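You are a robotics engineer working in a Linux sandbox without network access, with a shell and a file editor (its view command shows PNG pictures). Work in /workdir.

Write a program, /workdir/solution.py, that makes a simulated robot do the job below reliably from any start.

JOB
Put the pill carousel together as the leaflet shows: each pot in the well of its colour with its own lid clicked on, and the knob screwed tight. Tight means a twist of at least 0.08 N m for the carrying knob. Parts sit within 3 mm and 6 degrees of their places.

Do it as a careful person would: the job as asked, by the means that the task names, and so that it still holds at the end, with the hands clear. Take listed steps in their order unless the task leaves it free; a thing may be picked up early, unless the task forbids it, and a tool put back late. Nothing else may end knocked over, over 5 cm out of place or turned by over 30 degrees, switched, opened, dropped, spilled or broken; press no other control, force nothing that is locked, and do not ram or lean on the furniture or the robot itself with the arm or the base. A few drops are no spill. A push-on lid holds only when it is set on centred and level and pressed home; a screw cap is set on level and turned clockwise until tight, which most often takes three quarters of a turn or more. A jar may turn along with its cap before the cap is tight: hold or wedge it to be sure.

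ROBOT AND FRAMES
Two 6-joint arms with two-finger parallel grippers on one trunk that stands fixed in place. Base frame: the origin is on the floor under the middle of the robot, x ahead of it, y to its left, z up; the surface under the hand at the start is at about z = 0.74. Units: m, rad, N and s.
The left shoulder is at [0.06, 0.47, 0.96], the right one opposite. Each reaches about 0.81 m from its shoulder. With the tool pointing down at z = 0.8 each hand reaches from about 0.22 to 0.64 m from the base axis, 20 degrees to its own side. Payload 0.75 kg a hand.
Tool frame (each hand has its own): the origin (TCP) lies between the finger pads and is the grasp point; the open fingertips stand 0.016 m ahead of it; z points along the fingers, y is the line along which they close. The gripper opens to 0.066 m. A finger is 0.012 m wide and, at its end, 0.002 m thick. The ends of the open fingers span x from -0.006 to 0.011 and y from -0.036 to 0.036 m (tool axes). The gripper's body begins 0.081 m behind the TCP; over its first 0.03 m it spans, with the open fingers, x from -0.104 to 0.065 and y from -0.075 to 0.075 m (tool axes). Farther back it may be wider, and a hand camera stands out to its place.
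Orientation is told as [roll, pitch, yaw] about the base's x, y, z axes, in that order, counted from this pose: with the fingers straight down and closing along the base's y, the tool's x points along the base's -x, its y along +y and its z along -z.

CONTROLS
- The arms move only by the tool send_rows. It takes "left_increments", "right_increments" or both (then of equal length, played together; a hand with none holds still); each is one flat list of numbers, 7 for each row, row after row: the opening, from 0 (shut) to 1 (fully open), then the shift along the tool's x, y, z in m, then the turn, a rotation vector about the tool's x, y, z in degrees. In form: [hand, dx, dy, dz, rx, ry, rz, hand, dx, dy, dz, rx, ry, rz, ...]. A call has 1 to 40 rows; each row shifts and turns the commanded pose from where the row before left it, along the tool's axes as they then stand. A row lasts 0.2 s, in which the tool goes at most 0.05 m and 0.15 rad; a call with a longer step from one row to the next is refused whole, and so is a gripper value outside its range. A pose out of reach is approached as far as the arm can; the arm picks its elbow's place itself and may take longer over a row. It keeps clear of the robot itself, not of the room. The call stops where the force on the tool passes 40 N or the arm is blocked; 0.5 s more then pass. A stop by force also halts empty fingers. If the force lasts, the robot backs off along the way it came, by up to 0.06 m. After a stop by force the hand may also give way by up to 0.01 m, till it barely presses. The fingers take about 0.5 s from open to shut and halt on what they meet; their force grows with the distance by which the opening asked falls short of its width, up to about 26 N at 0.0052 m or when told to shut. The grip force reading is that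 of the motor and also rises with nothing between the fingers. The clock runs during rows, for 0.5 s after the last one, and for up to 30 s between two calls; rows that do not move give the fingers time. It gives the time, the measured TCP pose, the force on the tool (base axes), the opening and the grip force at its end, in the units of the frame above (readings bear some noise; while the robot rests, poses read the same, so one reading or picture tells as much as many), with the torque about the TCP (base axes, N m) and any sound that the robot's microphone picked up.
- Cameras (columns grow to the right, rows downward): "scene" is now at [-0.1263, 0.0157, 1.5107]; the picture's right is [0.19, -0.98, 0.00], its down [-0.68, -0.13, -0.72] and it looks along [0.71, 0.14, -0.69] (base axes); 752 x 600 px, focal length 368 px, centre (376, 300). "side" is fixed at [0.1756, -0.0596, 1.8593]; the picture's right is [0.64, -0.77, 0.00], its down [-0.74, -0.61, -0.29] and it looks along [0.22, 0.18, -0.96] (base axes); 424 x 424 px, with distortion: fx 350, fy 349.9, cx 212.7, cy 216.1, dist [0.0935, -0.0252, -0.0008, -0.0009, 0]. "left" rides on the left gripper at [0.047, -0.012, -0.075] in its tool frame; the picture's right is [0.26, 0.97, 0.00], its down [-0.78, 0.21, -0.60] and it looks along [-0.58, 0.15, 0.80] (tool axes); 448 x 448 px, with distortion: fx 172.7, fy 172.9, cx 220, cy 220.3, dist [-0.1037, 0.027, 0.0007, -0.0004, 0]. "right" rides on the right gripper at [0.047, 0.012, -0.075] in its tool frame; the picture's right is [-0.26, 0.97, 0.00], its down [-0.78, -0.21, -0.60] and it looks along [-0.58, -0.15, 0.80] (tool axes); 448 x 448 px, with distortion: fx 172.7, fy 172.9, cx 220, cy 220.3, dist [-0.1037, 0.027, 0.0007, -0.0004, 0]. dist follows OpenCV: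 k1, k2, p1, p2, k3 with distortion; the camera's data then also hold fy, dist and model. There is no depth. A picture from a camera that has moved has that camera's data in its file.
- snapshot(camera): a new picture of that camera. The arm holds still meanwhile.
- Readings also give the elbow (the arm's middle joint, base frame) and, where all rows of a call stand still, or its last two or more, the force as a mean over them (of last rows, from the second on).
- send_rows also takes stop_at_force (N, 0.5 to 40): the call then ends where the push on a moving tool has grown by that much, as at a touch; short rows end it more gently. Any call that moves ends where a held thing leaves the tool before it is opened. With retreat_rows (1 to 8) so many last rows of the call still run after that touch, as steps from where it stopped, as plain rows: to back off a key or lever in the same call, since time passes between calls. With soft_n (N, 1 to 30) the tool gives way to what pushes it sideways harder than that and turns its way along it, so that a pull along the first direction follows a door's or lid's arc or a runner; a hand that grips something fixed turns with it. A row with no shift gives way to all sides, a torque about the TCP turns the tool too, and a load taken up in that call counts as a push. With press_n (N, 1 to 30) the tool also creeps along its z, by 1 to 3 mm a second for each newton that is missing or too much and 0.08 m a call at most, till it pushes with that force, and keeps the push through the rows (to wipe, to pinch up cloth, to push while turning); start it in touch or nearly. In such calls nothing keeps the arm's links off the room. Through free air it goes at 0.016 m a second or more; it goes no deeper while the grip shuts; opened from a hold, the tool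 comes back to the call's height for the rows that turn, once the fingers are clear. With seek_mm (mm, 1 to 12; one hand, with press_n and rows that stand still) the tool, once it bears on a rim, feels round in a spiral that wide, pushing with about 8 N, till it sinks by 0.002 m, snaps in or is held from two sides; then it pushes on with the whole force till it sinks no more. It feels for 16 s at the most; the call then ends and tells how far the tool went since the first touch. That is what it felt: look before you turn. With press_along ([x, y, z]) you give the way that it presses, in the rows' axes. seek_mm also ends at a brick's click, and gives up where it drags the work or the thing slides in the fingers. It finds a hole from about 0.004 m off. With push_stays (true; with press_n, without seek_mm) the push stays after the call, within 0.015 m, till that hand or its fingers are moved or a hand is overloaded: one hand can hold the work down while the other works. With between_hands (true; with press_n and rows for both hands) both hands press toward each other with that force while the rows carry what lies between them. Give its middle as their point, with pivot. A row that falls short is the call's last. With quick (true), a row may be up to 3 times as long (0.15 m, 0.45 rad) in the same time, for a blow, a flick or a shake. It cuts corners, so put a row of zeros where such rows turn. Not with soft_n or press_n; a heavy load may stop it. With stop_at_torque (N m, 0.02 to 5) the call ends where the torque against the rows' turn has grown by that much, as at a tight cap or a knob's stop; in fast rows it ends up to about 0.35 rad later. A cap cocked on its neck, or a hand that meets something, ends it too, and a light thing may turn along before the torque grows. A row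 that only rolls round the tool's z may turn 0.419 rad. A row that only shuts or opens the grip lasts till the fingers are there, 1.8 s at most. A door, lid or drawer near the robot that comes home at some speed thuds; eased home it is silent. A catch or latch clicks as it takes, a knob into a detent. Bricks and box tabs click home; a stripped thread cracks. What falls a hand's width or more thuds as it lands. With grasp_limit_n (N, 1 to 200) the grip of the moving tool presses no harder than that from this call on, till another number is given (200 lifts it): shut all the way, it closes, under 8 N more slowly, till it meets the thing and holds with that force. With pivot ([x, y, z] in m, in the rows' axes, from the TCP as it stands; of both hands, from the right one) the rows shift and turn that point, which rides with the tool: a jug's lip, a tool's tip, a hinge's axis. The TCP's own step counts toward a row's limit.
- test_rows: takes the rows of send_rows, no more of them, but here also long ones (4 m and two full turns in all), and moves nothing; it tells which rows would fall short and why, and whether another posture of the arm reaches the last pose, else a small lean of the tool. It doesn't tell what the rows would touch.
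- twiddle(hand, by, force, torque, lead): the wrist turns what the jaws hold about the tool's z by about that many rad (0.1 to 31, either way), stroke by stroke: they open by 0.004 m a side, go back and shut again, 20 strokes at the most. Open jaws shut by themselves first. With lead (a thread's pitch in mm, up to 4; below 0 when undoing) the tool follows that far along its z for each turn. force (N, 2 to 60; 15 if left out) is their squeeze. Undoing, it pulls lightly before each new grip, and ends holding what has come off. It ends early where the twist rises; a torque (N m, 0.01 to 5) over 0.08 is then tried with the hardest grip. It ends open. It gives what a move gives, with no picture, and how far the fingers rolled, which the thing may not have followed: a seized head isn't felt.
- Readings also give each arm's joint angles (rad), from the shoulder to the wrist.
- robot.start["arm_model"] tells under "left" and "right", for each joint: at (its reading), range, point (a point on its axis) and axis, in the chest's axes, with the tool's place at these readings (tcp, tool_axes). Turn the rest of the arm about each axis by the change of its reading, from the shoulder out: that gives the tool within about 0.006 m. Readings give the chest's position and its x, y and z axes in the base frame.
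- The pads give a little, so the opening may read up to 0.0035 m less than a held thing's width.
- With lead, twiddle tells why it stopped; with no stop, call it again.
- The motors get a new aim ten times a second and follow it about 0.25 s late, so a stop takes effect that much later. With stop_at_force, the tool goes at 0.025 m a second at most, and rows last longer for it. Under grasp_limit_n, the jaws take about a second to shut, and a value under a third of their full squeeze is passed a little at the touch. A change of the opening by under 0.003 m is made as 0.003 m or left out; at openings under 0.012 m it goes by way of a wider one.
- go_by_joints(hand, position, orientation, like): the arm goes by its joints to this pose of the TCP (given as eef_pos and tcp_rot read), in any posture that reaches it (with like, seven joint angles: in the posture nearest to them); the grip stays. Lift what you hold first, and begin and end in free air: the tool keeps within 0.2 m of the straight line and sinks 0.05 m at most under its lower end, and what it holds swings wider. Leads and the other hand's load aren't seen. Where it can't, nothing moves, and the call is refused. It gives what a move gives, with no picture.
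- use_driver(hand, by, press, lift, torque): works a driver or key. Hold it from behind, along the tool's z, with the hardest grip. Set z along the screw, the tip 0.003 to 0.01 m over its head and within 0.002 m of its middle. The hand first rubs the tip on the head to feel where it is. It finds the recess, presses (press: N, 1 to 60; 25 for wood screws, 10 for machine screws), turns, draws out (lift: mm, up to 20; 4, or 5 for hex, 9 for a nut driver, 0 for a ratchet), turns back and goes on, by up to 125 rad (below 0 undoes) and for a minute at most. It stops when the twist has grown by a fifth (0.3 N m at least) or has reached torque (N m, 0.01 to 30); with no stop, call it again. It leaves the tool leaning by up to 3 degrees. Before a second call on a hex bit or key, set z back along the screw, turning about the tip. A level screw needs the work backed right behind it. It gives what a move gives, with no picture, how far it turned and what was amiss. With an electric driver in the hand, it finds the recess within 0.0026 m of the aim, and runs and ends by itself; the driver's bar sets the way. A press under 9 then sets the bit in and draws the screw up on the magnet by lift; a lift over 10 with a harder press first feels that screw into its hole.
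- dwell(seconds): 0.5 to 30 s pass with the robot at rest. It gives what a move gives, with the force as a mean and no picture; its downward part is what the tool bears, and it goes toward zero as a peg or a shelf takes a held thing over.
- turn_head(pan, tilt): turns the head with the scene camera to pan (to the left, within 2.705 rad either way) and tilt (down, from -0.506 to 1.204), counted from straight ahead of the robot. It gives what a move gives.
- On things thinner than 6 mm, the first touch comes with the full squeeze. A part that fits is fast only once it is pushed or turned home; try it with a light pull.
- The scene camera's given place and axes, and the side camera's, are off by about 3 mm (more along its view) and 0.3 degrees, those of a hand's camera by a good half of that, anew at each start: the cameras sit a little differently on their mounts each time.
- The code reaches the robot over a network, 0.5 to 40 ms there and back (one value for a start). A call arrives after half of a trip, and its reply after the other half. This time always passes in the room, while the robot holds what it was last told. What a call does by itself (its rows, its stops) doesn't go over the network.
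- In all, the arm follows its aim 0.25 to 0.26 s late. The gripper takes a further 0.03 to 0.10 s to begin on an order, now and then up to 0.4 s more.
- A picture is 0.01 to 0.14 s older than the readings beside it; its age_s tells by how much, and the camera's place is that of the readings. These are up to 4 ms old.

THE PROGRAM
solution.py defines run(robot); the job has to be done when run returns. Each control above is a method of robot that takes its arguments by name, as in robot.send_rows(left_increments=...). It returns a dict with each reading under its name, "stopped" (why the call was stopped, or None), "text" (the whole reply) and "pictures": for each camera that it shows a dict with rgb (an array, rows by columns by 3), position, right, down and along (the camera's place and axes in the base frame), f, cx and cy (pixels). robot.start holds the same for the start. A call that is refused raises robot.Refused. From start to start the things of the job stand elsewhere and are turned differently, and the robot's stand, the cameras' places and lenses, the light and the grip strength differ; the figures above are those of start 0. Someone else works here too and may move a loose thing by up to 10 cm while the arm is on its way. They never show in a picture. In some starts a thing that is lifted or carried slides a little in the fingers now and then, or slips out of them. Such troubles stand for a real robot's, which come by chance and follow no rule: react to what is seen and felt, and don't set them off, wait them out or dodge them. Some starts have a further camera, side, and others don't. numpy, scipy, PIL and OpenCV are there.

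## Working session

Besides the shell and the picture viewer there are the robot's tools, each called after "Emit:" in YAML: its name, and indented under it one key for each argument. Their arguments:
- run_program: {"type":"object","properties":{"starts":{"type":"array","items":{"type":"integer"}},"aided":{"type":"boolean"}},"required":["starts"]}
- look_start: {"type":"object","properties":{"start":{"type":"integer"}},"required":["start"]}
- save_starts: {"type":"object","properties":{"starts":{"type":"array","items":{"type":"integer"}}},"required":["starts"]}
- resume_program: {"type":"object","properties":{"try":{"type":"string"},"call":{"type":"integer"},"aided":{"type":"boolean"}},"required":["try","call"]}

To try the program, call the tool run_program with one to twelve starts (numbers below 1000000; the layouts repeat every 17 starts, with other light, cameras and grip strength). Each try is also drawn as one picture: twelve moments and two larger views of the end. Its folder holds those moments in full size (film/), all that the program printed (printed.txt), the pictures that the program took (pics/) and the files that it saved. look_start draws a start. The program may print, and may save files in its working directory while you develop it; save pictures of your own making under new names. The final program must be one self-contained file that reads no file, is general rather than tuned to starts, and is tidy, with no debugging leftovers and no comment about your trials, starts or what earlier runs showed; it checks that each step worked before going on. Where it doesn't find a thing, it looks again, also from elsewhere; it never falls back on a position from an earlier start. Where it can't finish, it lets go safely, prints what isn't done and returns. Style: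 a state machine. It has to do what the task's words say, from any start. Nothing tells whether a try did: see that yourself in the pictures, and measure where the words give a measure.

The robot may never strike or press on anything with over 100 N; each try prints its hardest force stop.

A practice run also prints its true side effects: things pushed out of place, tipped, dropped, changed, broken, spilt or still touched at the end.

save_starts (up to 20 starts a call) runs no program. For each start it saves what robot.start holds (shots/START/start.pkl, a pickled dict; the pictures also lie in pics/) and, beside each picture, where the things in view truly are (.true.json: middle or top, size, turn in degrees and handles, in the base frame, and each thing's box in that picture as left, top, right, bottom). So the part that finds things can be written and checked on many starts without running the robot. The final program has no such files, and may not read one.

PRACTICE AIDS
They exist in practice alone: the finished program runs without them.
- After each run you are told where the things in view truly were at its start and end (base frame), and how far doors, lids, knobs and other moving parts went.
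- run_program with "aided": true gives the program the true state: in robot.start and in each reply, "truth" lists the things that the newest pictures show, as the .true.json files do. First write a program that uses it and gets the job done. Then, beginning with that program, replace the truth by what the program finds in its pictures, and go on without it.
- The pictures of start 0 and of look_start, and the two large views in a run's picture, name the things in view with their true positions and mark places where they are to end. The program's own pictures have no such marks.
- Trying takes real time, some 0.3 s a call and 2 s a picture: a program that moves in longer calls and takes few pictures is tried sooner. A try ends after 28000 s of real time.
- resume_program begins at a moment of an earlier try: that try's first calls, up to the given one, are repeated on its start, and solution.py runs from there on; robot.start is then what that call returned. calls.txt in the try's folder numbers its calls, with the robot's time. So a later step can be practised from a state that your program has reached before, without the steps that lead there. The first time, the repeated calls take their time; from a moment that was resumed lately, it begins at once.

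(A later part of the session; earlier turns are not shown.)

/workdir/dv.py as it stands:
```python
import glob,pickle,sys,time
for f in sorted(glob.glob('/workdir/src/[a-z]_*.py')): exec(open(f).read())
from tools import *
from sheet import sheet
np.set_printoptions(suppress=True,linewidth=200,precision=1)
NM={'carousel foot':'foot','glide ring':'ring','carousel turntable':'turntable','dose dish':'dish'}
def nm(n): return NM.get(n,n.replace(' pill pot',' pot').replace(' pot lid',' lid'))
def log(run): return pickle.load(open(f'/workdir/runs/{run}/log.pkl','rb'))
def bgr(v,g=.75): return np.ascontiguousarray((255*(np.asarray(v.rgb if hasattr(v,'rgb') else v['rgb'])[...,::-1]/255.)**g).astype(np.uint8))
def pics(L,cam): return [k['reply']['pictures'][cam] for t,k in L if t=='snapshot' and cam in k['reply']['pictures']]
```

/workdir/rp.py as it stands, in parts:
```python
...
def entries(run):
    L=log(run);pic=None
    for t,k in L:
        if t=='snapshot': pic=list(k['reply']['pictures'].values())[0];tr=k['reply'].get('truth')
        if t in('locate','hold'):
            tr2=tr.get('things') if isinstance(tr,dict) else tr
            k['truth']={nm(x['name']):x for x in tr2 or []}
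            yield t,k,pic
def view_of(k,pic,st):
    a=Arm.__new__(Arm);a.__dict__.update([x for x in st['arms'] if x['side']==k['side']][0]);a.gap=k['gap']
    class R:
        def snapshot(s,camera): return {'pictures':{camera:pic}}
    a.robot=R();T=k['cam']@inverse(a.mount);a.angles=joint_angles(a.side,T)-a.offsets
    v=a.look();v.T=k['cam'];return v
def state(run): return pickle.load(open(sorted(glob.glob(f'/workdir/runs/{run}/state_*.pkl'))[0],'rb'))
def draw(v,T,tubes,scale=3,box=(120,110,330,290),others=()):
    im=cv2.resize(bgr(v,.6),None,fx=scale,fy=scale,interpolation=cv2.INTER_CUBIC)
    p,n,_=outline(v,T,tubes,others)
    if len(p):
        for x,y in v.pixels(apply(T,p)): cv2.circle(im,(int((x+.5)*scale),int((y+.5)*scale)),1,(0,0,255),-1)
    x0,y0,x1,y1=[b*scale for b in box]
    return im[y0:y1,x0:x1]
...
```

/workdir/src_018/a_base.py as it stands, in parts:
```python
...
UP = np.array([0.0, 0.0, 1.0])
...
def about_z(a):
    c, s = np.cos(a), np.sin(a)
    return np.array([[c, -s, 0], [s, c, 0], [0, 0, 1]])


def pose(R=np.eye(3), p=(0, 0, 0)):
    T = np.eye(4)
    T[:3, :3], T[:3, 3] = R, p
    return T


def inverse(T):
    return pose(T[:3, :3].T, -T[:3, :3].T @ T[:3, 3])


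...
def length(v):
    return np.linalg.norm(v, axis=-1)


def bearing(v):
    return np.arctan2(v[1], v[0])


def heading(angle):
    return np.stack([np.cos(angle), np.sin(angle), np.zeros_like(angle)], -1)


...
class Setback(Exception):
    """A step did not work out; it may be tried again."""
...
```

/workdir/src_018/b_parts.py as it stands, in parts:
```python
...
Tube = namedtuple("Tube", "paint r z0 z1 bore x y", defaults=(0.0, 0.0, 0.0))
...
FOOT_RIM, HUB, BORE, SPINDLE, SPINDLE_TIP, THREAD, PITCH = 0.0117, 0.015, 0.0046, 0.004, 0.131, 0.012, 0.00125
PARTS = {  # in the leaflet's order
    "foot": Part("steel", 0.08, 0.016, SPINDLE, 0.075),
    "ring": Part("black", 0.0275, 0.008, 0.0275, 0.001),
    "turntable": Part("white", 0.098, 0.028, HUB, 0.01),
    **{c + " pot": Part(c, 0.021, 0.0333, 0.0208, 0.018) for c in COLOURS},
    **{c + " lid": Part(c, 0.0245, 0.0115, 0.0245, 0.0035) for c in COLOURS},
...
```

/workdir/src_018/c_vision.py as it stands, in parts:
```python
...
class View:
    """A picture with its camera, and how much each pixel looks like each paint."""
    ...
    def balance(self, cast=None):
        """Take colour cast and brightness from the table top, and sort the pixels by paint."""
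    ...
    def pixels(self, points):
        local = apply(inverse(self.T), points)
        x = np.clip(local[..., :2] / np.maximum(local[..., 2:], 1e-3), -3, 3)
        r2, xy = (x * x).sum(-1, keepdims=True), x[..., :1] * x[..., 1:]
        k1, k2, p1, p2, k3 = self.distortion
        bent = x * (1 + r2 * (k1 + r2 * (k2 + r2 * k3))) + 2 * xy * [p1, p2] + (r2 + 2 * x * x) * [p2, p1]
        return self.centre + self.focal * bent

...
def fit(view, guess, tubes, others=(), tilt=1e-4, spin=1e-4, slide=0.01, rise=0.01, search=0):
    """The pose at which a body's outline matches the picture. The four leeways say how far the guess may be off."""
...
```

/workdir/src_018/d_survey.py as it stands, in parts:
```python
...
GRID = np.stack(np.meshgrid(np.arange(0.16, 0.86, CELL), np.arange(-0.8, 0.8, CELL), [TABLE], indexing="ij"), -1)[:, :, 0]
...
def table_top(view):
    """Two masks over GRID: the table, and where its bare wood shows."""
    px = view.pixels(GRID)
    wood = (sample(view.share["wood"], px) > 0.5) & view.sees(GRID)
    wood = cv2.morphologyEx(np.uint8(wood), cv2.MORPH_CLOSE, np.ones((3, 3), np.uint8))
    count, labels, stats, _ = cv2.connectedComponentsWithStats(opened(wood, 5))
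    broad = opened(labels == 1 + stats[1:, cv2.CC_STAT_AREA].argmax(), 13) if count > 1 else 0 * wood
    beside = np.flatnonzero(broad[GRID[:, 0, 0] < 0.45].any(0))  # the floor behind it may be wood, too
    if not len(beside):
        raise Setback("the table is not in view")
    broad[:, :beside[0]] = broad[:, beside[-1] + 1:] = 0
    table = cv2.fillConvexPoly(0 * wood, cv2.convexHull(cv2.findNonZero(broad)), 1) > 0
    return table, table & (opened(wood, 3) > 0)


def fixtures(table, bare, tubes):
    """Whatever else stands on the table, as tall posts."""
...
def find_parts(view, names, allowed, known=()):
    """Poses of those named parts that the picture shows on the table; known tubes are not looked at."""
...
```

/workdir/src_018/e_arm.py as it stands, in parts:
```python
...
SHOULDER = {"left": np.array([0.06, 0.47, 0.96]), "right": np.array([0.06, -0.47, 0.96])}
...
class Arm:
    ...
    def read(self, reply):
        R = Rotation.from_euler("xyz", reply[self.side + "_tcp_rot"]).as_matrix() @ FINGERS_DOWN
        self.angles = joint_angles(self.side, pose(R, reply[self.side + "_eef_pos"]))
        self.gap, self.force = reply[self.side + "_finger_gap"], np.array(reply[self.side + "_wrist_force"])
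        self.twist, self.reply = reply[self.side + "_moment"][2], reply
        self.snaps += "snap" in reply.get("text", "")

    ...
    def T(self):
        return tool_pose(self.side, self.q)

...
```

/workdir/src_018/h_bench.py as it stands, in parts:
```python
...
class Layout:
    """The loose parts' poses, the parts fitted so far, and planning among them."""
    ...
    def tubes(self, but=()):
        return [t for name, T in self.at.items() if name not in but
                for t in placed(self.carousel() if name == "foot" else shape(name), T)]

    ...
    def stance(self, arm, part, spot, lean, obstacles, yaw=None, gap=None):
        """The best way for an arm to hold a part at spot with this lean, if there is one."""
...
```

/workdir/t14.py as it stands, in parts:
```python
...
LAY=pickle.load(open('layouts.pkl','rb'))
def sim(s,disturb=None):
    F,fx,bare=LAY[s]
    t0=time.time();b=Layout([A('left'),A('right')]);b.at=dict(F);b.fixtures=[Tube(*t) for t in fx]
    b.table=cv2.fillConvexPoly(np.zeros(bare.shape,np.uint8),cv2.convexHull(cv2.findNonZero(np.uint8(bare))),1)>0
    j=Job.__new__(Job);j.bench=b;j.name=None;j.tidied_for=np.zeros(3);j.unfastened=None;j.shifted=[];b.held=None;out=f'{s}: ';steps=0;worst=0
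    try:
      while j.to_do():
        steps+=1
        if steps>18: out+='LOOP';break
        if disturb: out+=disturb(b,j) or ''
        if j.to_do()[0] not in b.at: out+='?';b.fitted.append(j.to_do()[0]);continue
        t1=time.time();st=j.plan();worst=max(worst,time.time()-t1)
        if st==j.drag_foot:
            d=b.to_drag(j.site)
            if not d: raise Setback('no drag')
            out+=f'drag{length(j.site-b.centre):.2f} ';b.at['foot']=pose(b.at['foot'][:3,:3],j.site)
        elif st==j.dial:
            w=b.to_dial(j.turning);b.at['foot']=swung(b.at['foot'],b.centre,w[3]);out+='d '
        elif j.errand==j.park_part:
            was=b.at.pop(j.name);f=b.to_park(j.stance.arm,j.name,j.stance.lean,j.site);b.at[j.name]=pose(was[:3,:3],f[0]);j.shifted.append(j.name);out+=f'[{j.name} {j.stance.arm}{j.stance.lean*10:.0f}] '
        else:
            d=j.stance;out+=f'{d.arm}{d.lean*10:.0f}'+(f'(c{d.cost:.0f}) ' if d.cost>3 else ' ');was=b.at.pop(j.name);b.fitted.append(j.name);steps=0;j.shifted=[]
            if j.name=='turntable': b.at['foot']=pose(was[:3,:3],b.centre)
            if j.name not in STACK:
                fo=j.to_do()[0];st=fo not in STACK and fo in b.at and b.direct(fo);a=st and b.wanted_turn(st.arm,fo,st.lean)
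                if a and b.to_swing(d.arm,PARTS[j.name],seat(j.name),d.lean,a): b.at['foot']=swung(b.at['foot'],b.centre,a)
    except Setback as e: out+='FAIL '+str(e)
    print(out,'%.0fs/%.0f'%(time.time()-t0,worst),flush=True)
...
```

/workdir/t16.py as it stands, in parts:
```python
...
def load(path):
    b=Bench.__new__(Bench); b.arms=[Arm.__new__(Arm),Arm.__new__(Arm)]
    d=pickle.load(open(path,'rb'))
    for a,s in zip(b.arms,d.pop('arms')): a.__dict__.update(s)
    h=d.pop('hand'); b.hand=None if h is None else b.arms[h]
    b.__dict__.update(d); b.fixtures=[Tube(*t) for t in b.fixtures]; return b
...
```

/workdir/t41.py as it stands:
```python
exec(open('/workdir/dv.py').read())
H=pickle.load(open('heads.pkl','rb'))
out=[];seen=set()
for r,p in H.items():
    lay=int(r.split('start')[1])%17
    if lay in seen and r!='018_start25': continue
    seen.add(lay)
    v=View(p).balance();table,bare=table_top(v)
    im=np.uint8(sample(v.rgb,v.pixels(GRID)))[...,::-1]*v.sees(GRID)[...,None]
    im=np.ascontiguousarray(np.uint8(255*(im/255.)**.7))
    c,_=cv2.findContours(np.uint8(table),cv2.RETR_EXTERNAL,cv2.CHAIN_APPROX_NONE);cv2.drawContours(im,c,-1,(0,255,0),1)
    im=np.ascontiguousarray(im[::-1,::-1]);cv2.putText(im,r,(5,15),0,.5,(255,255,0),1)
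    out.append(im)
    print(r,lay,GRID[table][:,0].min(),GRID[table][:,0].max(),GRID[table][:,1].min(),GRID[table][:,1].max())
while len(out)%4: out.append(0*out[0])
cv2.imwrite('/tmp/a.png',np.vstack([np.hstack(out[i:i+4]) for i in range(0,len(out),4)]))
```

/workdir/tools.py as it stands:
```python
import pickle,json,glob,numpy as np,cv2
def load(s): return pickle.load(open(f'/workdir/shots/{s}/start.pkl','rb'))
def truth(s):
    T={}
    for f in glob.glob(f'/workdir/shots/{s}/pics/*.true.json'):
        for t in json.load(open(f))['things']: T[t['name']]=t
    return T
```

View /tmp/a.png

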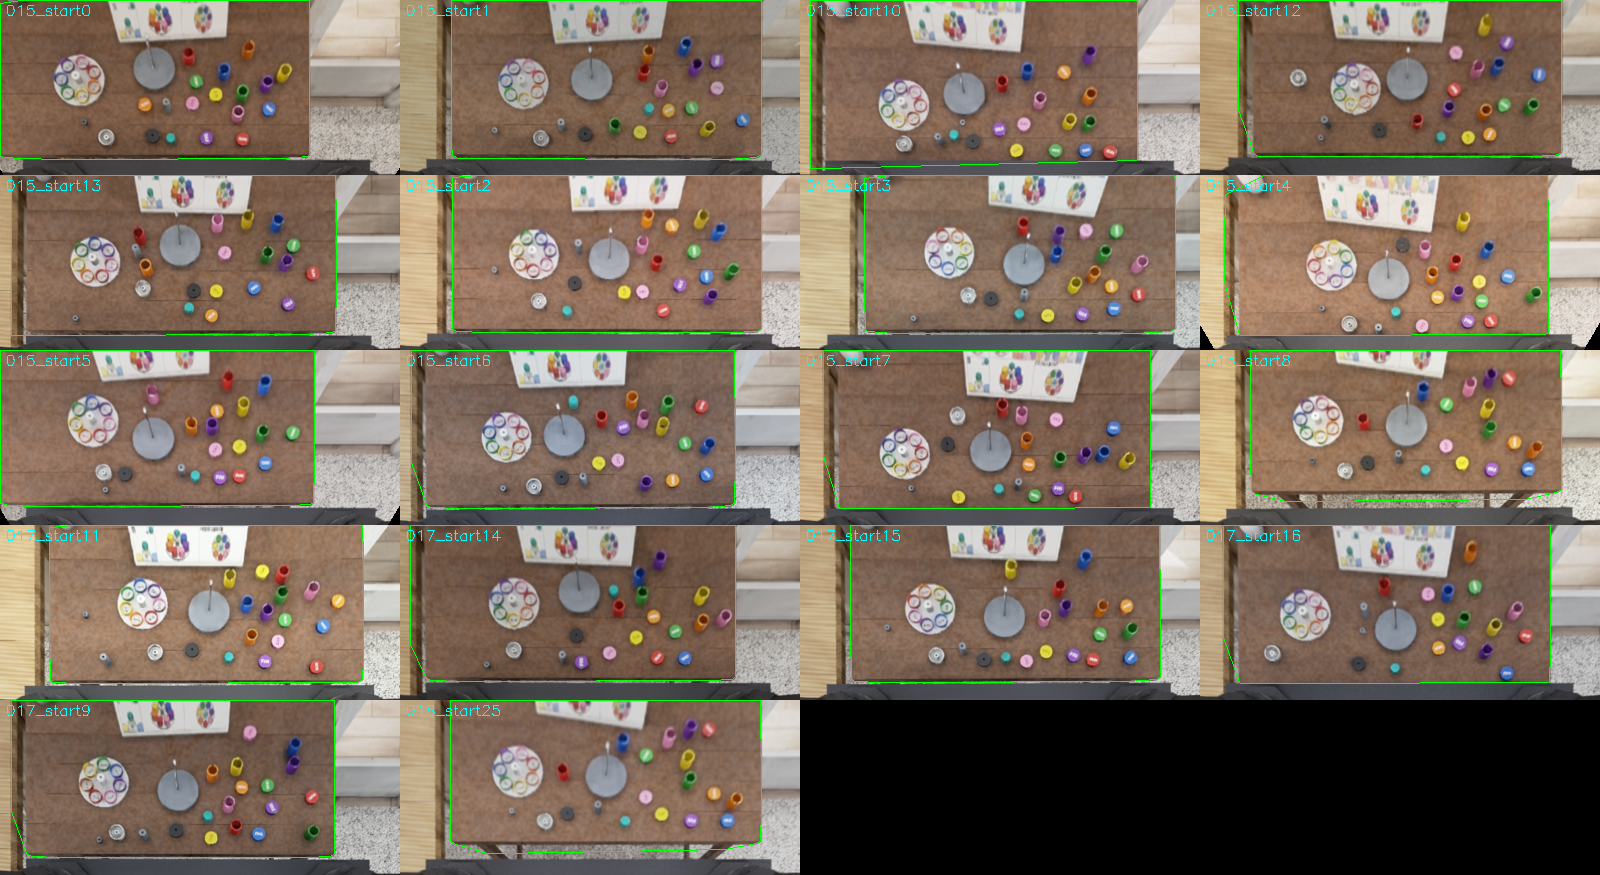

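```bash
cd /workdir && python3 - <<'E'
import re
p='src/d_survey.py';s=open(p).read()
old=s[s.index("    beside = np.flatnonzero(broad[GRID"):s.index("    table = cv2.fillConvexPoly")]
new='''    if not broad[GRID[:, 0, 0] < 0.45].any():
        raise Setback("the table is not in view")
    rows, columns = broad.sum(1), broad[GRID[:, 0, 0] < 0.45].sum(0)  # its legs and the floor may be wood, too
    rows, columns = (np.flatnonzero(counts > 0.6 * counts.max()) for counts in (rows, columns))
    broad[:rows[0]] = broad[:, :columns[0]] = broad[:, columns[-1] + 1:] = 0
'''
s=s.replace(old,new);open(p,'w').write(s)
E
python3 t41.py
```

```text
015_start0 0 0.22400000000000006 0.8560000000000006 -0.4399999999999997 0.7960000000000014
015_start1 1 0.22800000000000006 0.8560000000000006 -0.6479999999999999 0.5920000000000012
015_start10 10 0.22000000000000006 0.8560000000000006 -0.5519999999999998 0.7560000000000013
015_start12 12 0.23600000000000007 0.8560000000000006 -0.6479999999999999 0.5840000000000012
015_start13 13 0.22400000000000006 0.8560000000000006 -0.5439999999999998 0.7520000000000013
015_start2 2 0.23200000000000007 0.8560000000000006 -0.6479999999999999 0.5880000000000012
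015_start3 3 0.23200000000000007 0.8560000000000006 -0.704 0.5360000000000011
015_start4 4 0.22400000000000006 0.8560000000000006 -0.5959999999999999 0.6400000000000012
015_start5 5 0.23600000000000007 0.8560000000000006 -0.45599999999999974 0.7960000000000014
015_start6 6 0.23200000000000007 0.8560000000000006 -0.5399999999999998 0.6920000000000013
015_start7 7 0.22800000000000006 0.8560000000000006 -0.6039999999999999 0.6400000000000012
015_start8 8 0.28400000000000014 0.8560000000000006 -0.6479999999999999 0.5920000000000012
017_start11 11 0.22800000000000006 0.8560000000000006 -0.6519999999999999 0.5960000000000012
017_start14 14 0.24000000000000007 0.8560000000000006 -0.5439999999999998 0.6960000000000013
017_start15 15 0.23600000000000007 0.8560000000000006 -0.6439999999999999 0.5920000000000012
017_start16 16 0.22800000000000006 0.8560000000000006 -0.5999999999999999 0.6440000000000012
017_start9 9 0.23600000000000007 0.8560000000000006 -0.5399999999999998 0.6920000000000013
018_start25 8 0.28000000000000014 0.8560000000000006 -0.6439999999999999 0.5960000000000012
```

View /tmp/a.png

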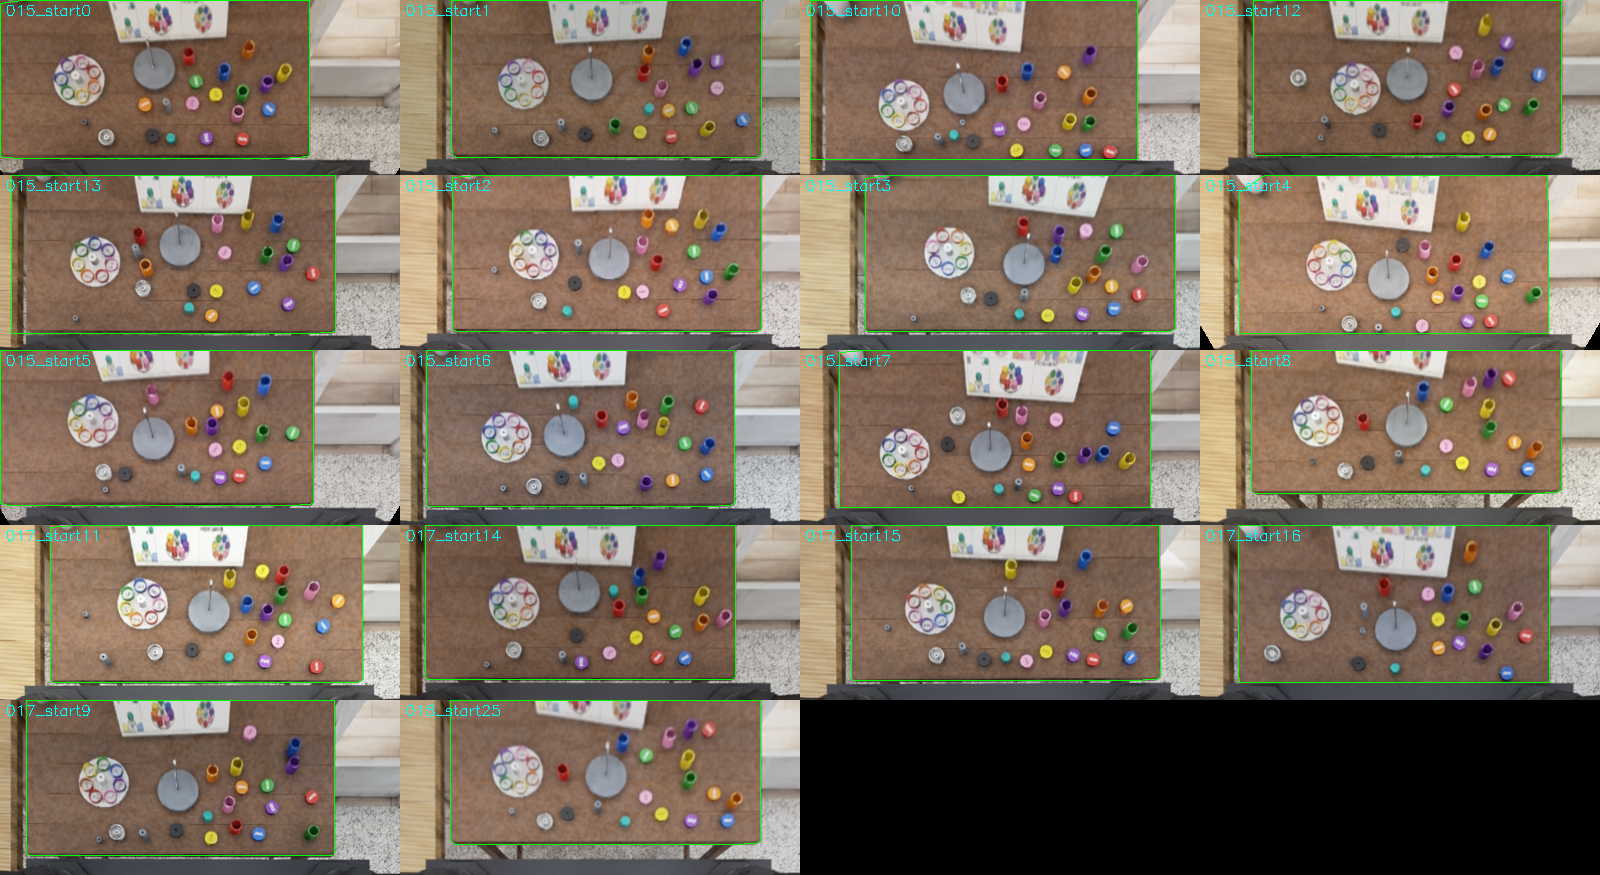

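```bash
cd /workdir; cp layouts.pkl layouts_old.pkl; cat > t42.py <<'E'
exec(open('/workdir/dv.py').read())
H=pickle.load(open('heads.pkl','rb'));OLD=pickle.load(open('layouts_old.pkl','rb'));LAY={}
for r,p in H.items():
    lay=int(r.split('start')[1])%17
    if lay in LAY: continue
    v=View(p).balance();table,bare=table_top(v);F=find_parts(v,list(PARTS),table)
    b=Layout([]);b.at=F
    if len(F)<21: print(r,[n for n in PARTS if n not in F])
    LAY[lay]=(OLD[lay][0],[tuple(t) for t in fixtures(table,bare,b.tubes())],table)
pickle.dump(dict(sorted(LAY.items())),open('layouts.pkl','wb'))
E
python3 t42.py; (python3 t14.py 0 1 2 3 4 5 6 7 > /tmp/o1.txt &  python3 t14.py 8 9 10 11 12 13 14 15 16 > /tmp/o2.txt; wait); cat /tmp/o1.txt /tmp/o2.txt; cat t33.py t30.py
```

```text
015_start4 ['long column']
import re,sys,glob,collections,numpy as np
np.set_printoptions(suppress=True,precision=1,linewidth=200)
D=collections.defaultdict(list)
for f in sorted(sum([glob.glob(f'runs/{a}_*/dev.txt') for a in sys.argv[1:]],[])):
    for l in open(f):
        if 'stance' in l: st=l.split()[2],float(l.split()[4])
        m=re.search(r'=== fit (.*)',l)
        if m: name=m.group(1).split()[-1] if m.group(1).endswith(('pot','lid')) else m.group(1)
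        m=re.search(r'\] hover \[(.*?)\]',l)
        if m: h=np.array(m.group(1).split(),float)
        m=re.search(r'\] down \[(.*?)\]',l)
        if m:
            d=np.array(m.group(1).split(),float); D[name].append((f[5:-8],st,h,d))
for n,v in D.items():
    H=np.array([x[2] for x in v]);Dn=np.array([x[3] for x in v]);ok=Dn[:,2]<-3
    print(n,len(v),'ok',ok.sum(),'H',np.median(H,0),H.std(0),'D',np.median(Dn[ok],0),Dn[ok].std(0))
    if n in('ring','knob'):
        for x in v: print('   ',*x)
for n in('lid','pot'):
    print(n,np.sort([x[3][2] for x in D[n]])[::-1][:60])
print()
S=collections.defaultdict(list)
for n in('ring','turntable','long column','dish','short column','knob'):
    for f,st,h,d in D[n]: S[f].append('%s%s %s'%(n[0],st[0][0].upper(),'(%.1f %.1f)'%tuple(d[:2]) if d[2]<-1.5 else 'X'))
for f in S: print(f,*S[f])
exec(open('/workdir/rp.py').read())
import sys
run=sys.argv[1];t0,t1=float(sys.argv[2]),float(sys.argv[3])
L=log(run)
for t,k in L:
    if 'reply' in k and 'args' in k and t!='snapshot':
        r=k['reply']
        if t0<=r['t']<=t1:
            a=k['args'];side='left' if ('left_increments' in a or a.get('hand')=='left') else 'right'
            opts={x:(np.round(y,2) if x=='press_along' else y) for x,y in a.items() if x in('press_n','seek_mm','press_along')}
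            tr=r.get('truth') or []
            tr=tr.get('things') if isinstance(tr,dict) else tr
            tt={nm(x['name']):x for x in tr}
            ex=[l for l in r['text'].split('\n') if l and not l.startswith(("t:", "left_", "right_", "chest", "head pan", "left joints", "right joints"))]
            print('%.1f'%r['t'],t,side,opts,np.array(r[side+'_eef_pos'])*1e3,np.degrees(r[side+'_tcp_rot']),'F',np.array(r[side+'_wrist_force']),'gap',r[side+'_finger_gap'],[ (n,tt[n]['centre'],tt[n]['tilt'],tt[n]['yaw']) for n in sys.argv[4:] if n in tt],[e[:60] for e in ex])Traceback (most recent call last):
  File "/workdir/t14.py", line 39, in <module>
    for s in (map(int,sys.argv[1:]) if sys.argv[1:] else LAY): sim(s)
                                                               ~~~^^^
  File "/workdir/t14.py", line 21, in sim
    t1=time.time();st=j.plan();worst=max(worst,time.time()-t1)
                      ~~~~~~^^
  File "<string>", line 97, in plan
AttributeError: 'Layout' object has no attribute 'measured_by'
Traceback (most recent call last):
  File "/workdir/t14.py", line 39, in <module>
    for s in (map(int,sys.argv[1:]) if sys.argv[1:] else LAY): sim(s)
                                                               ~~~^^^
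  File "/workdir/t14.py", line 21, in sim
    t1=time.time();st=j.plan();worst=max(worst,time.time()-t1)
                      ~~~~~~^^
  File "<string>", line 97, in plan
AttributeError: 'Layout' object has no attribute 'measured_by'
```

```bash
cd /workdir && sed -i 's/b.held=None;out=/b.held=None;b.measured_by=None;out=/; s/            elif st==j.dial:/XX/' t14.py && python3 - <<'E'
s=open('/workdir/t14.py').read()
s=s.replace("        elif st==j.dial:","        elif st==j.measure_foot: b.measured_by=j.stance.arm\n        elif st==j.dial:")
open('/workdir/t14.py','w').write(s)
E
(python3 t14.py 0 1 2 3 4 5 6 7 > /tmp/o1.txt &  python3 t14.py 8 9 10 11 12 13 14 15 16 > /tmp/o2.txt; wait); cat /tmp/o1.txt /tmp/o2.txt; python3 t33.py 017 018 | tail -26
```

```text
0: [orange lid L1] [pink lid L2] [long column L2] drag0.16 L1 L2 d R3 R3 R4 [red pot L6] d L2 R3 R3 R3 d L3 R4 d L4 R5 d L4 R4 R5 L2 L0 L1 [knob L2] L0  7s/0
1: drag0.10 L2 L2 L2 R4 R5 R3 R3 R3 R3 R2 d R5 R5 R5 R5 R4 R5 L2 L1 L1 [knob R1] L0  4s/0
2: [ring L2] drag0.13 L2 L2 d R2 R3 R6 R3 R3 R2 R3 R2 R4 R5 R5 R4 R5 R5 L5 L1 L2 L0  4s/0
3: [ring R2] [dish L1] drag0.16 R3 L2 R2 R2 R2 R5 R3 R3 R3 R2 R5 R5 R5 R5 R5 R5 R3 L2 L1 [knob R2] L0  10s/3
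4: drag0.02 L7 L2 d R1 R3 R3 R3 R3 R2 R3 R1 R5 R4 R5 R5 R5 R5 L3 L0 L1 L0  4s/0
5: [long column L2] drag0.14 L1 L2 d R3 R3 d L3 [red pot R8] d R3 d L3 R4 R4 R3 R4 R5 R5 R4 R4 R5 L1 L1 L0 L0  6s/0
6: drag0.05 [knob L6] L2 L2 d R4 d R4 d R5 R5 R4 d R4 d R4 d R3 d R5 R5 R4 d R4 d R5 R5 L2 L1 L0 L0  7s/0
7: drag0.03 L2 L1 d R2 R2 R3 R6 R4 R3 R2 R1 R5 R4 R5 R4 R5 R4 L2 L3 L1 L0  4s/0
8: [ring L1] [long column L2] drag0.14 L2 L2 d R2 R3 R2 d L2 R4 R4 R6 R4 R5 R5 R5 R4 R5 R5 L2 L1 L1 [knob L4] L0  28s/24
9: drag0.04 L2 L2 d R2 d R3 R4 R3 R3 R3 R3 R3 d L4 R4 R5 ?d R5 R5 L1 L1 L0 [knob R2] L0  5s/0
10: [short column L2] drag0.06 L1 L1 d R2 d R3 R3 d L4 R3 R3 R3 R4 R5 R4 [red lid R-1] d R4 d L4 R4 R5 L1 L0 L4 L0  7s/0
11: [ring L2] drag0.12 L2 L2 d R2 R5 R3 R3 R3 R3 R3 R2 R5 R4 R4 R5 R5 R5 L1 L2 L2 [knob R1] L0  5s/1
12: [ring L1] [red pot R2] drag0.15 L1 L2 d R1 R5 R2 R3 R3 R3 R3 R1 R5 R5 R4 R5 R4 R4 L1 L2 L1 [knob L5] L0  32s/28
13: [ring L2] drag0.13 L3 L2 d R2 [yellow pot R7] d R3 d L3 L3 [pink pot R7] R3 R3 R3 R2 R4 d L4 R5 R4 R5 R5 L2 L2 L0 L0(c7)  6s/0
14: [ring L2] drag0.12 L1 L2 d R3 R3 R3 R3 R3 R5 R5 R2 d R4 R4 R5 R4 R5 R5 L2 L1 L0 [knob R5] L0  5s/0
15: drag0.10 L2 L2 d R2 [yellow pot R8] d R3 R3 R3 R3 R3 R4 R2 R5 R4 R5 d L4 R5 R5 L2 L1 L1 L0  5s/0
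16: drag0.03 L1 L2 d R2 R2 R5 d L5 R3 R2 R3 R2 R4 R4 R5 R4 R4 R5 L3 L1 L2 [knob R2] L0  9s/2
 -7.3 -7.3 -7.4 -7.4 -7.4 -7.4 -7.4 -7.4 -7.4 -7.4 -7.4 -7.4 -7.4 -7.4 -7.4 -7.4 -7.5 -7.5 -7.5 -7.5 -7.5]

017_start11 rL (-0.5 0.2) tL (-0.6 0.2) lL (-0.5 0.5) dL (-0.2 0.8) sL (0.0 0.1) kL (-0.2 0.8)
017_start13 rL (-0.2 0.5) tL (-0.2 0.7) lL (0.9 0.3) dL (0.4 -0.2) sL (-0.3 0.2) kL (0.5 0.2)
017_start14 rL X tL (-0.7 -1.1) lL (0.4 -0.2) dL (-0.0 -1.1) sL X kL (0.5 -1.1)
017_start15 rL X tL (0.2 0.0) lL (-1.0 -0.6) dL (-0.3 0.3) sL (0.4 0.0) kL (0.5 0.6)
017_start16 rL (-0.4 -0.1) tL (-0.8 0.4) lL (0.8 -0.1) dL (-0.2 -0.6) sL (0.4 -0.5) kL (0.3 -0.1)
017_start17 rL (-1.0 -0.3) tL (-0.4 0.1) lL (0.3 0.2) dL (0.5 0.8) sL (0.4 0.3) kL (0.4 0.2)
017_start20 rR (-0.9 0.2) tL (-0.7 0.2) lR (-1.0 0.3) dL (0.5 -0.6) sL (-0.6 -0.2) kL (-0.1 -0.4)
017_start21 rL (0.7 1.4) tL (-0.7 1.7) lL (0.3 1.3) dL X sL (0.3 0.8) kL (0.8 1.2)
017_start27 rL X tL (-1.1 0.2) lL (-0.7 -0.0) dL (0.9 -0.0) sL (0.5 -0.9) kL (-0.1 0.1)
017_start5 rL (-0.8 0.2) tL (0.0 0.2) lL (-1.0 0.2) dL (-0.8 -0.2) sL (-0.7 0.5) kL (0.4 0.1)
017_start6 rL X rL (0.6 1.0) tL (0.1 1.6)
017_start9 rL X tL (0.2 0.1) lL (-0.5 0.7) dL (0.0 0.3) sL (-0.4 0.0) kL X kL (0.7 0.8) kL (0.9 0.1)
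018_start18 rL (-0.9 1.0) tL (-0.0 0.9) lL (-0.7 0.2) dL (0.3 0.6) sL (-0.5 1.1) kL (0.6 0.8)
018_start19 rL (-1.1 0.6) tL (-0.6 0.9) lL (-1.1 0.5) dL (-0.7 0.4) sL (0.1 0.4) kL (-0.5 0.9)
018_start23 rL (0.3 0.6) tL (0.1 0.9) lL (-0.2 0.1) dL (0.4 0.4) sL (0.1 1.5) kL (0.7 0.8)
018_start24 rL (-0.4 0.6) tL (-0.5 0.6) lL (0.3 0.1) dL (0.3 0.3) sL (-0.4 -0.1) kL (0.4 0.9)
018_start25 rL (-1.1 -0.1) tL (-1.2 0.3)
018_start29 rL X tL (-0.6 1.9) lL (-0.6 0.7) dL (-0.2 0.7) sL (-1.2 0.4) kR (-0.6 0.2)
018_start31 rL (-1.4 -0.1) tL (-0.7 -0.1) lL (-0.2 -0.8) dL (-0.6 0.0) sL (-0.4 -0.1) kL (-0.2 -0.0)
018_start33 rL X tL (-1.0 0.1) lL (-0.5 -0.1) dL (-0.4 -0.3) sL (-0.8 0.2) kL (0.4 -0.5)
018_start34 rL (-1.6 0.0) tL (-0.9 0.4) lL (-0.9 -0.1) dL (-0.8 0.2) sL (-1.1 0.1) kL (-0.1 0.6)
018_start37 rR (-0.8 0.2) tL (-0.6 -0.2) lR (-1.5 -0.2) dL (-0.5 -0.3) sL (-1.5 -0.2) kL (0.1 0.2)
018_start38 rR (0.1 -0.6) tL X tL X lL X dL X sL (0.1 0.8) kL X
018_start40 rL X rL X rL (-0.1 1.9) tL X tL X lL X lL (1.0 0.9) dL (0.4 1.7) sL X kL X kL X
```

```bash
cd /workdir && cat > t43.py <<'E'
exec(open('/workdir/rp.py').read())
out=[]
for run in sys.argv[1:]:
    st=state(run);prev=None;row=[]
    for t,k,pic in entries(run):
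        if t=='locate' and k['name']=='foot':
            n=len(k['fitted'])
            if n in (1,2,17,18,19,20):
                v=view_of(k,pic,st);tip=k['T'][:3,3]+SPINDLE_TIP*UP
                if length(tip-v.eye)>0.16: continue
                px=v.pixels(tip).round().astype(int)
                if px.min()<40 or px.max()>408: continue
                im=cv2.resize(bgr(v,.7)[px[1]-40:px[1]+40,px[0]-32:px[0]+32],None,fx=2.5,fy=2.5,interpolation=cv2.INTER_CUBIC)
                for p in v.pixels(tip+SPINDLE*heading(np.linspace(0,6.28,8))): cv2.circle(im,tuple(np.int32((p-px+(32,40)+.5)*2.5)),1,(0,0,255),-1)
                cv2.putText(im,str(n),(3,15),0,.5,(0,255,0),1);row.append(im)
    row=row[:10]+[0*row[0]]*(10-len(row))
    out.append(np.hstack(row))
cv2.imwrite('/tmp/a.png',np.vstack(out))
E
python3 t43.py 018_start38 018_start40 018_start23 018_start34 017_start21
```

```text
(no output)
```

View /tmp/a.png

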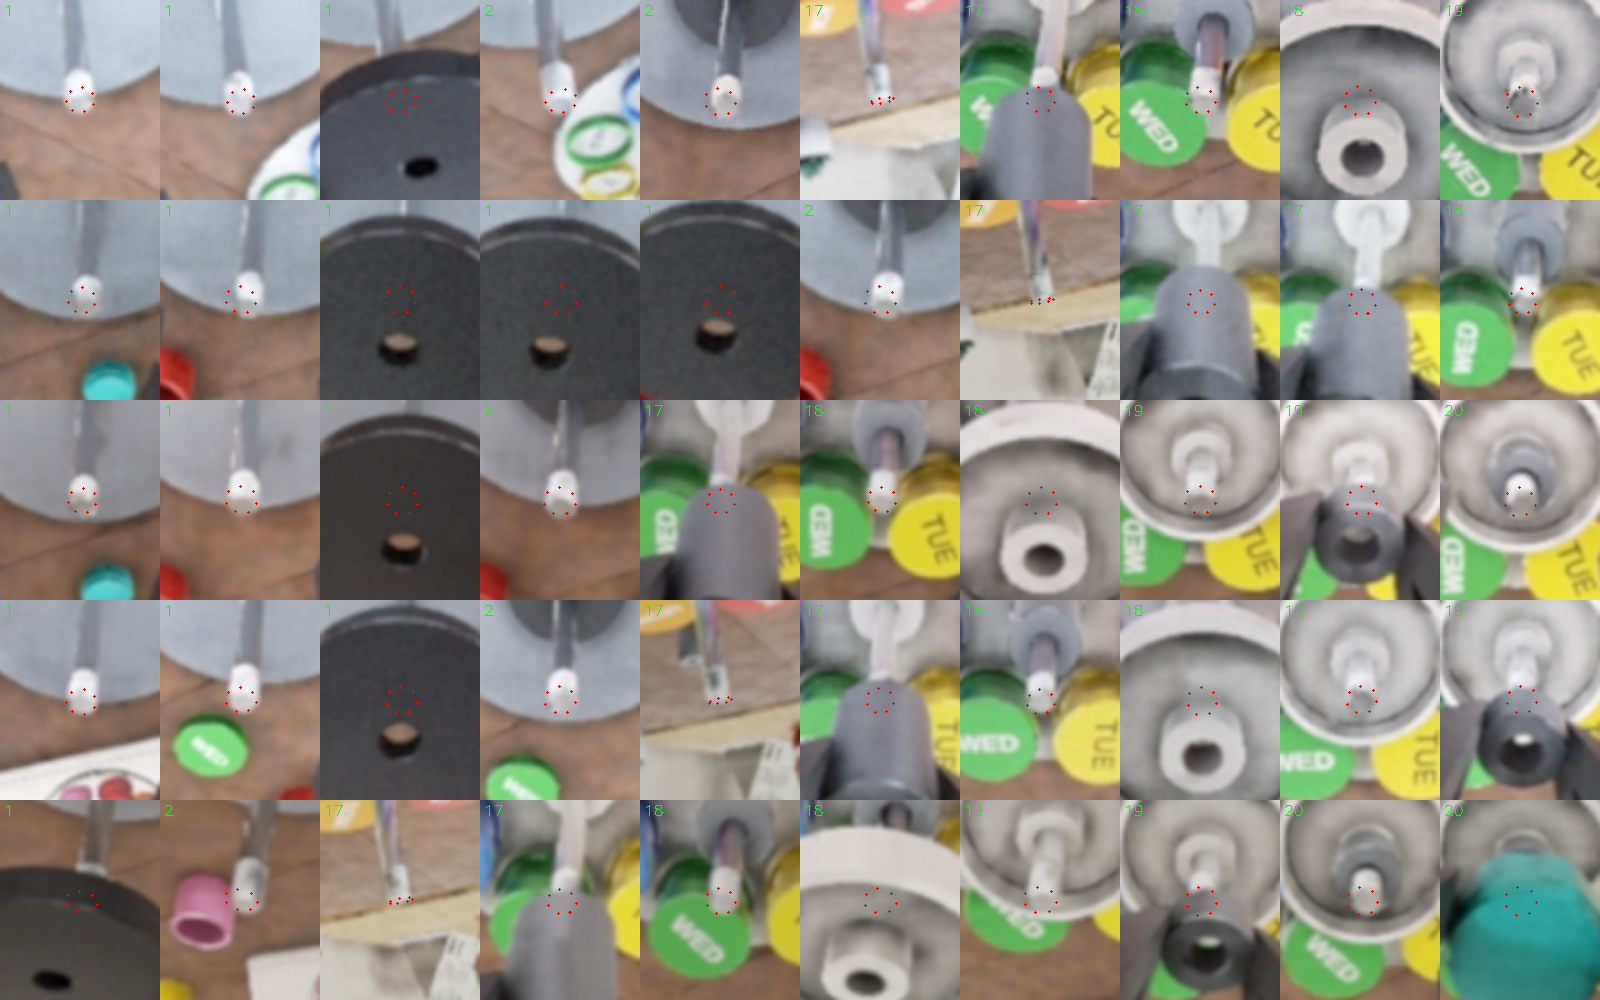

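```bash
cd /workdir && cat > t44.py <<'E'
# collect all foot locates with picture (small pickle per run)
exec(open('/workdir/rp.py').read())
import os,re
os.makedirs('cache',exist_ok=True)
for r in sorted(glob.glob('runs/01[789]_start*')+glob.glob('runs/02*_start*')):
    run=r[5:]
    if os.path.exists(f'cache/foot_{run}.pkl'): continue
    st=state(run);out=[]
    for t,k,pic in entries(run):
        if t=='locate' and k['name']=='foot' and len(k['fitted']) in (1,2,3,17,18,19,20):
            out.append((k,pic))
    pickle.dump((st,out),open(f'cache/foot_{run}.pkl','wb'))
E
python3 t44.py; cat > t45.py <<'E'
exec(open('/workdir/rp.py').read())
GREYS=("black", "steel", "white", "mirror")
def tipfit(v,T):
    gleam=cv2.morphologyEx(v.light,cv2.MORPH_TOPHAT,cv2.getStructuringElement(cv2.MORPH_ELLIPSE,(21,21)))
    v.share['thread']=np.clip((gleam-0.08)/0.2,0,1)
    return fit(v,pose(p=T[:3,3]),[Tube("thread",SPINDLE,SPINDLE_TIP-THREAD,SPINDLE_TIP)],slide=0.004,rise=1e-4,search=6)
ims=[]
for f in sorted(glob.glob('cache/foot_*.pkl')):
    st,E=pickle.load(open(f,'rb'));s=f[11:-4]+' '
    for k,pic in E:
        if len(k['fitted'])>2 or k['gap']<0.035 or 0.05<k['gap']<.06: continue
        v=view_of(k,pic,st);tip=k['T'][:3,3]+SPINDLE_TIP*UP
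        if length(tip-v.eye)>0.17: continue
        F=tipfit(v,k['T']);yaw=bearing(tip-SHOULDER[k['side']])
        d=(F.T[:3,3]-k['T'][:3,3])@about_z(yaw)*1e3
        lean=np.arccos(-(v.T@inverse([a for a in st['arms'] if a['side']==k['side']][0]['mount']))[2,2])
        s+='| %d%s l%.1f q%.1f (%.1f %.1f) '%(len(k['fitted']),k['side'][0],lean,F.quality,d[0],d[1])
        px=v.pixels(tip).round().astype(int)
        if px.min()>30 and px.max()<400:
            ims.append(draw(v,F.T,[Tube("thread",SPINDLE,SPINDLE_TIP-THREAD,SPINDLE_TIP)],4,(px[0]-16,px[1]-22,px[0]+16,px[1]+14)))
    print(s)
ims+=[0*ims[0]]*(-len(ims)%12)
cv2.imwrite('/tmp/a.png',np.vstack([np.hstack(ims[i:i+12]) for i in range(0,len(ims),12)]))
E
python3 t45.py
```

```text
017_start11 | 1r l0.3 q0.7 (0.9 -0.3) | 1r l0.3 q0.8 (0.8 -0.3) | 1l l0.2 q0.9 (0.2 0.5) | 1l l0.2 q0.9 (0.2 0.3) | 2l l0.2 q0.8 (0.4 0.4) 
017_start13 | 1l l0.4 q0.9 (0.6 0.3) | 1l l0.4 q0.8 (0.3 0.2) | 2l l0.3 q0.9 (0.8 0.3) 
017_start14 | 1l l0.4 q1.0 (0.8 -0.7) | 1l l0.4 q1.0 (0.4 -1.2) | 2l l0.2 q0.9 (0.4 -1.1) 
017_start15 | 1r l0.4 q0.8 (0.3 -0.2) | 1r l0.4 q1.0 (0.3 -0.3) | 1l l0.2 q0.7 (0.2 -0.3) | 1l l0.2 q0.8 (-0.0 0.1) | 2l l0.2 q1.0 (-0.1 0.0) 
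017_start16 | 1l l0.2 q0.8 (1.2 0.5) | 1l l0.2 q0.8 (0.3 0.0) | 1l l0.2 q0.7 (1.1 0.8) | 1l l0.2 q0.8 (0.7 0.4) | 1l l0.2 q0.8 (1.1 0.2) | 1l l0.2 q0.9 (0.5 0.3) | 1l l0.2 q0.8 (1.4 0.2) | 1l l0.2 q0.9 (0.5 0.4) | 1l l0.2 q0.8 (0.8 0.4) | 1l l0.2 q0.9 (0.6 0.3) | 1l l0.2 q0.8 (1.0 0.3) | 1l l0.2 q0.9 (0.6 0.2) | 1l l0.2 q0.9 (1.2 0.1) | 1l l0.2 q0.8 (0.4 0.3) | 1l l0.2 q0.9 (1.0 0.1) | 1l l0.2 q0.8 (0.9 0.1) | 1l l0.2 q0.9 (0.6 0.0) | 1l l0.2 q0.8 (0.7 0.2) | 1l l0.2 q0.8 (0.4 0.3) | 1l l0.2 q0.8 (0.4 0.1) | 1l l0.2 q0.8 (1.0 0.1) | 1l l0.2 q0.8 (0.8 0.1) | 1l l0.2 q0.9 (0.3 -0.2) | 1l l0.2 q0.8 (0.8 0.0) | 1l l0.2 q0.9 (0.5 0.3) | 1l l0.2 q0.8 (0.8 0.1) | 1l l0.2 q0.8 (1.1 0.2) | 1l l0.2 q0.9 (0.7 -0.0) | 1l l0.2 q0.8 (0.6 0.1) | 1l l0.2 q0.8 (0.6 0.3) | 1l l0.2 q0.6 (2.4 0.5) | 1l l0.2 q0.8 (0.8 0.1) | 1l l0.2 q0.7 (0.8 -0.1) | 1l l0.2 q0.9 (0.4 0.2) | 1l l0.2 q0.7 (0.5 0.2) | 1l l0.2 q0.9 (0.5 0.2) | 1l l0.2 q0.8 (0.8 0.3) | 1l l0.2 q1.0 (0.6 0.2) | 1l l0.2 q0.9 (0.7 0.2) | 1l l0.2 q0.8 (0.6 0.2) | 1l l0.2 q0.8 (0.4 0.6) | 1l l0.2 q0.9 (0.8 0.4) | 1l l0.2 q0.7 (0.4 0.3) | 1l l0.2 q0.7 (0.5 0.5) | 1l l0.2 q0.7 (1.1 0.5) | 1l l0.2 q0.8 (0.2 0.4) | 1l l0.2 q0.8 (1.0 0.2) | 1l l0.2 q0.9 (0.5 0.4) | 1l l0.2 q0.9 (0.5 0.2) | 1l l0.2 q0.9 (0.5 -0.1) | 1l l0.2 q0.9 (0.6 0.2) | 1l l0.2 q0.9 (0.4 0.2) | 2l l0.1 q0.7 (0.6 0.4) 
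017_start17 | 1l l0.3 q1.0 (0.3 -0.2) | 1l l0.3 q0.9 (0.5 -0.1) | 1l l0.2 q0.8 (0.9 0.1) | 1l l0.2 q0.8 (0.5 -0.2) | 2l l0.1 q0.5 (0.8 -0.0) 
017_start20 | 1r l0.2 q0.7 (0.6 0.6) | 1r l0.2 q0.8 (1.2 0.3) | 2r l0.3 q0.7 (0.7 0.5) | 2l l0.2 q0.6 (-0.3 -0.0) | 2l l0.2 q0.6 (0.4 -0.2) 
017_start21 | 2l l0.6 q0.8 (2.0 1.5) 
017_start27 | 1l l0.2 q0.8 (-0.2 -0.3) | 1l l0.2 q0.7 (0.2 -0.1) | 1l l0.2 q0.8 (0.1 -0.5) | 1l l0.2 q0.8 (0.4 -0.3) | 2l l0.2 q0.8 (0.2 -0.3) 
017_start5 | 1l l0.2 q0.9 (-1.0 -0.1) | 1l l0.2 q0.9 (-0.2 -0.5) | 1l l0.2 q0.7 (-0.3 -0.5) | 1l l0.2 q0.8 (-0.1 -0.1) | 2l l0.1 q0.7 (-0.1 -0.9) 
017_start6 | 1l l0.2 q0.8 (2.0 1.5) | 1l l0.2 q1.0 (1.6 1.5) | 1l l0.2 q0.8 (1.8 1.8) | 1l l0.2 q0.9 (1.4 1.5) | 2l l0.2 q0.9 (1.5 1.3) 
017_start9 | 1l l0.2 q0.8 (0.8 0.7) | 1l l0.2 q0.6 (1.1 0.5) | 2l l0.2 q0.8 (0.4 0.2) 
018_start18 | 1l l0.4 q1.0 (0.8 0.9) | 1l l0.4 q1.0 (0.7 0.8) | 2l l0.2 q0.9 (0.8 0.9) 
018_start19 | 1r l0.4 q0.8 (0.7 -0.1) | 1r l0.4 q0.9 (0.6 -0.2) | 2l l0.2 q0.7 (1.0 0.4) 
018_start23 | 1l l0.2 q0.8 (1.8 0.8) | 1l l0.2 q0.9 (1.3 0.9) | 2l l0.2 q1.0 (1.5 0.6) 
018_start24 | 2l l0.2 q0.8 (1.0 0.8) 
018_start25 | 1r l0.5 q0.8 (-0.3 0.8) | 1r l0.5 q0.8 (-0.0 1.0) | 2l l0.2 q0.7 (0.3 0.7) 
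018_start29 | 1r l0.4 q0.8 (0.3 0.9) | 1r l0.4 q0.6 (1.2 0.7) | 2l l0.1 q0.9 (0.5 1.1) | 2l l0.2 q0.8 (0.6 0.9) 
018_start31 | 1l l0.4 q0.9 (0.3 -0.4) | 1l l0.4 q0.8 (0.1 -0.5) | 2l l0.1 q0.6 (0.7 -0.3) | 2l l0.2 q0.9 (0.7 -0.4) 
018_start33 | 1l l0.2 q0.8 (0.7 0.4) | 1l l0.2 q0.9 (0.1 -0.2) | 2l l0.1 q0.8 (1.0 0.1) 
018_start34 | 1l l0.3 q1.0 (0.5 0.4) | 1l l0.3 q0.9 (0.4 0.6) | 2l l0.1 q0.9 (0.4 0.7) 
018_start37 | 1r l0.2 q0.9 (0.0 0.6) | 1r l0.2 q0.9 (0.4 0.9) | 2r l0.3 q0.7 (0.0 0.5) | 2l l0.2 q0.8 (0.3 0.0) 
018_start38 | 1r l0.3 q1.0 (1.3 -0.3) | 1r l0.3 q0.8 (0.7 -0.5) | 2r l0.5 q0.8 (1.5 -0.4) | 2l l0.2 q0.8 (1.4 1.7) 
018_start40 | 1l l0.2 q0.9 (1.8 2.1) | 1l l0.2 q0.8 (1.3 2.2) | 2l l0.2 q0.9 (1.5 1.8) 
```

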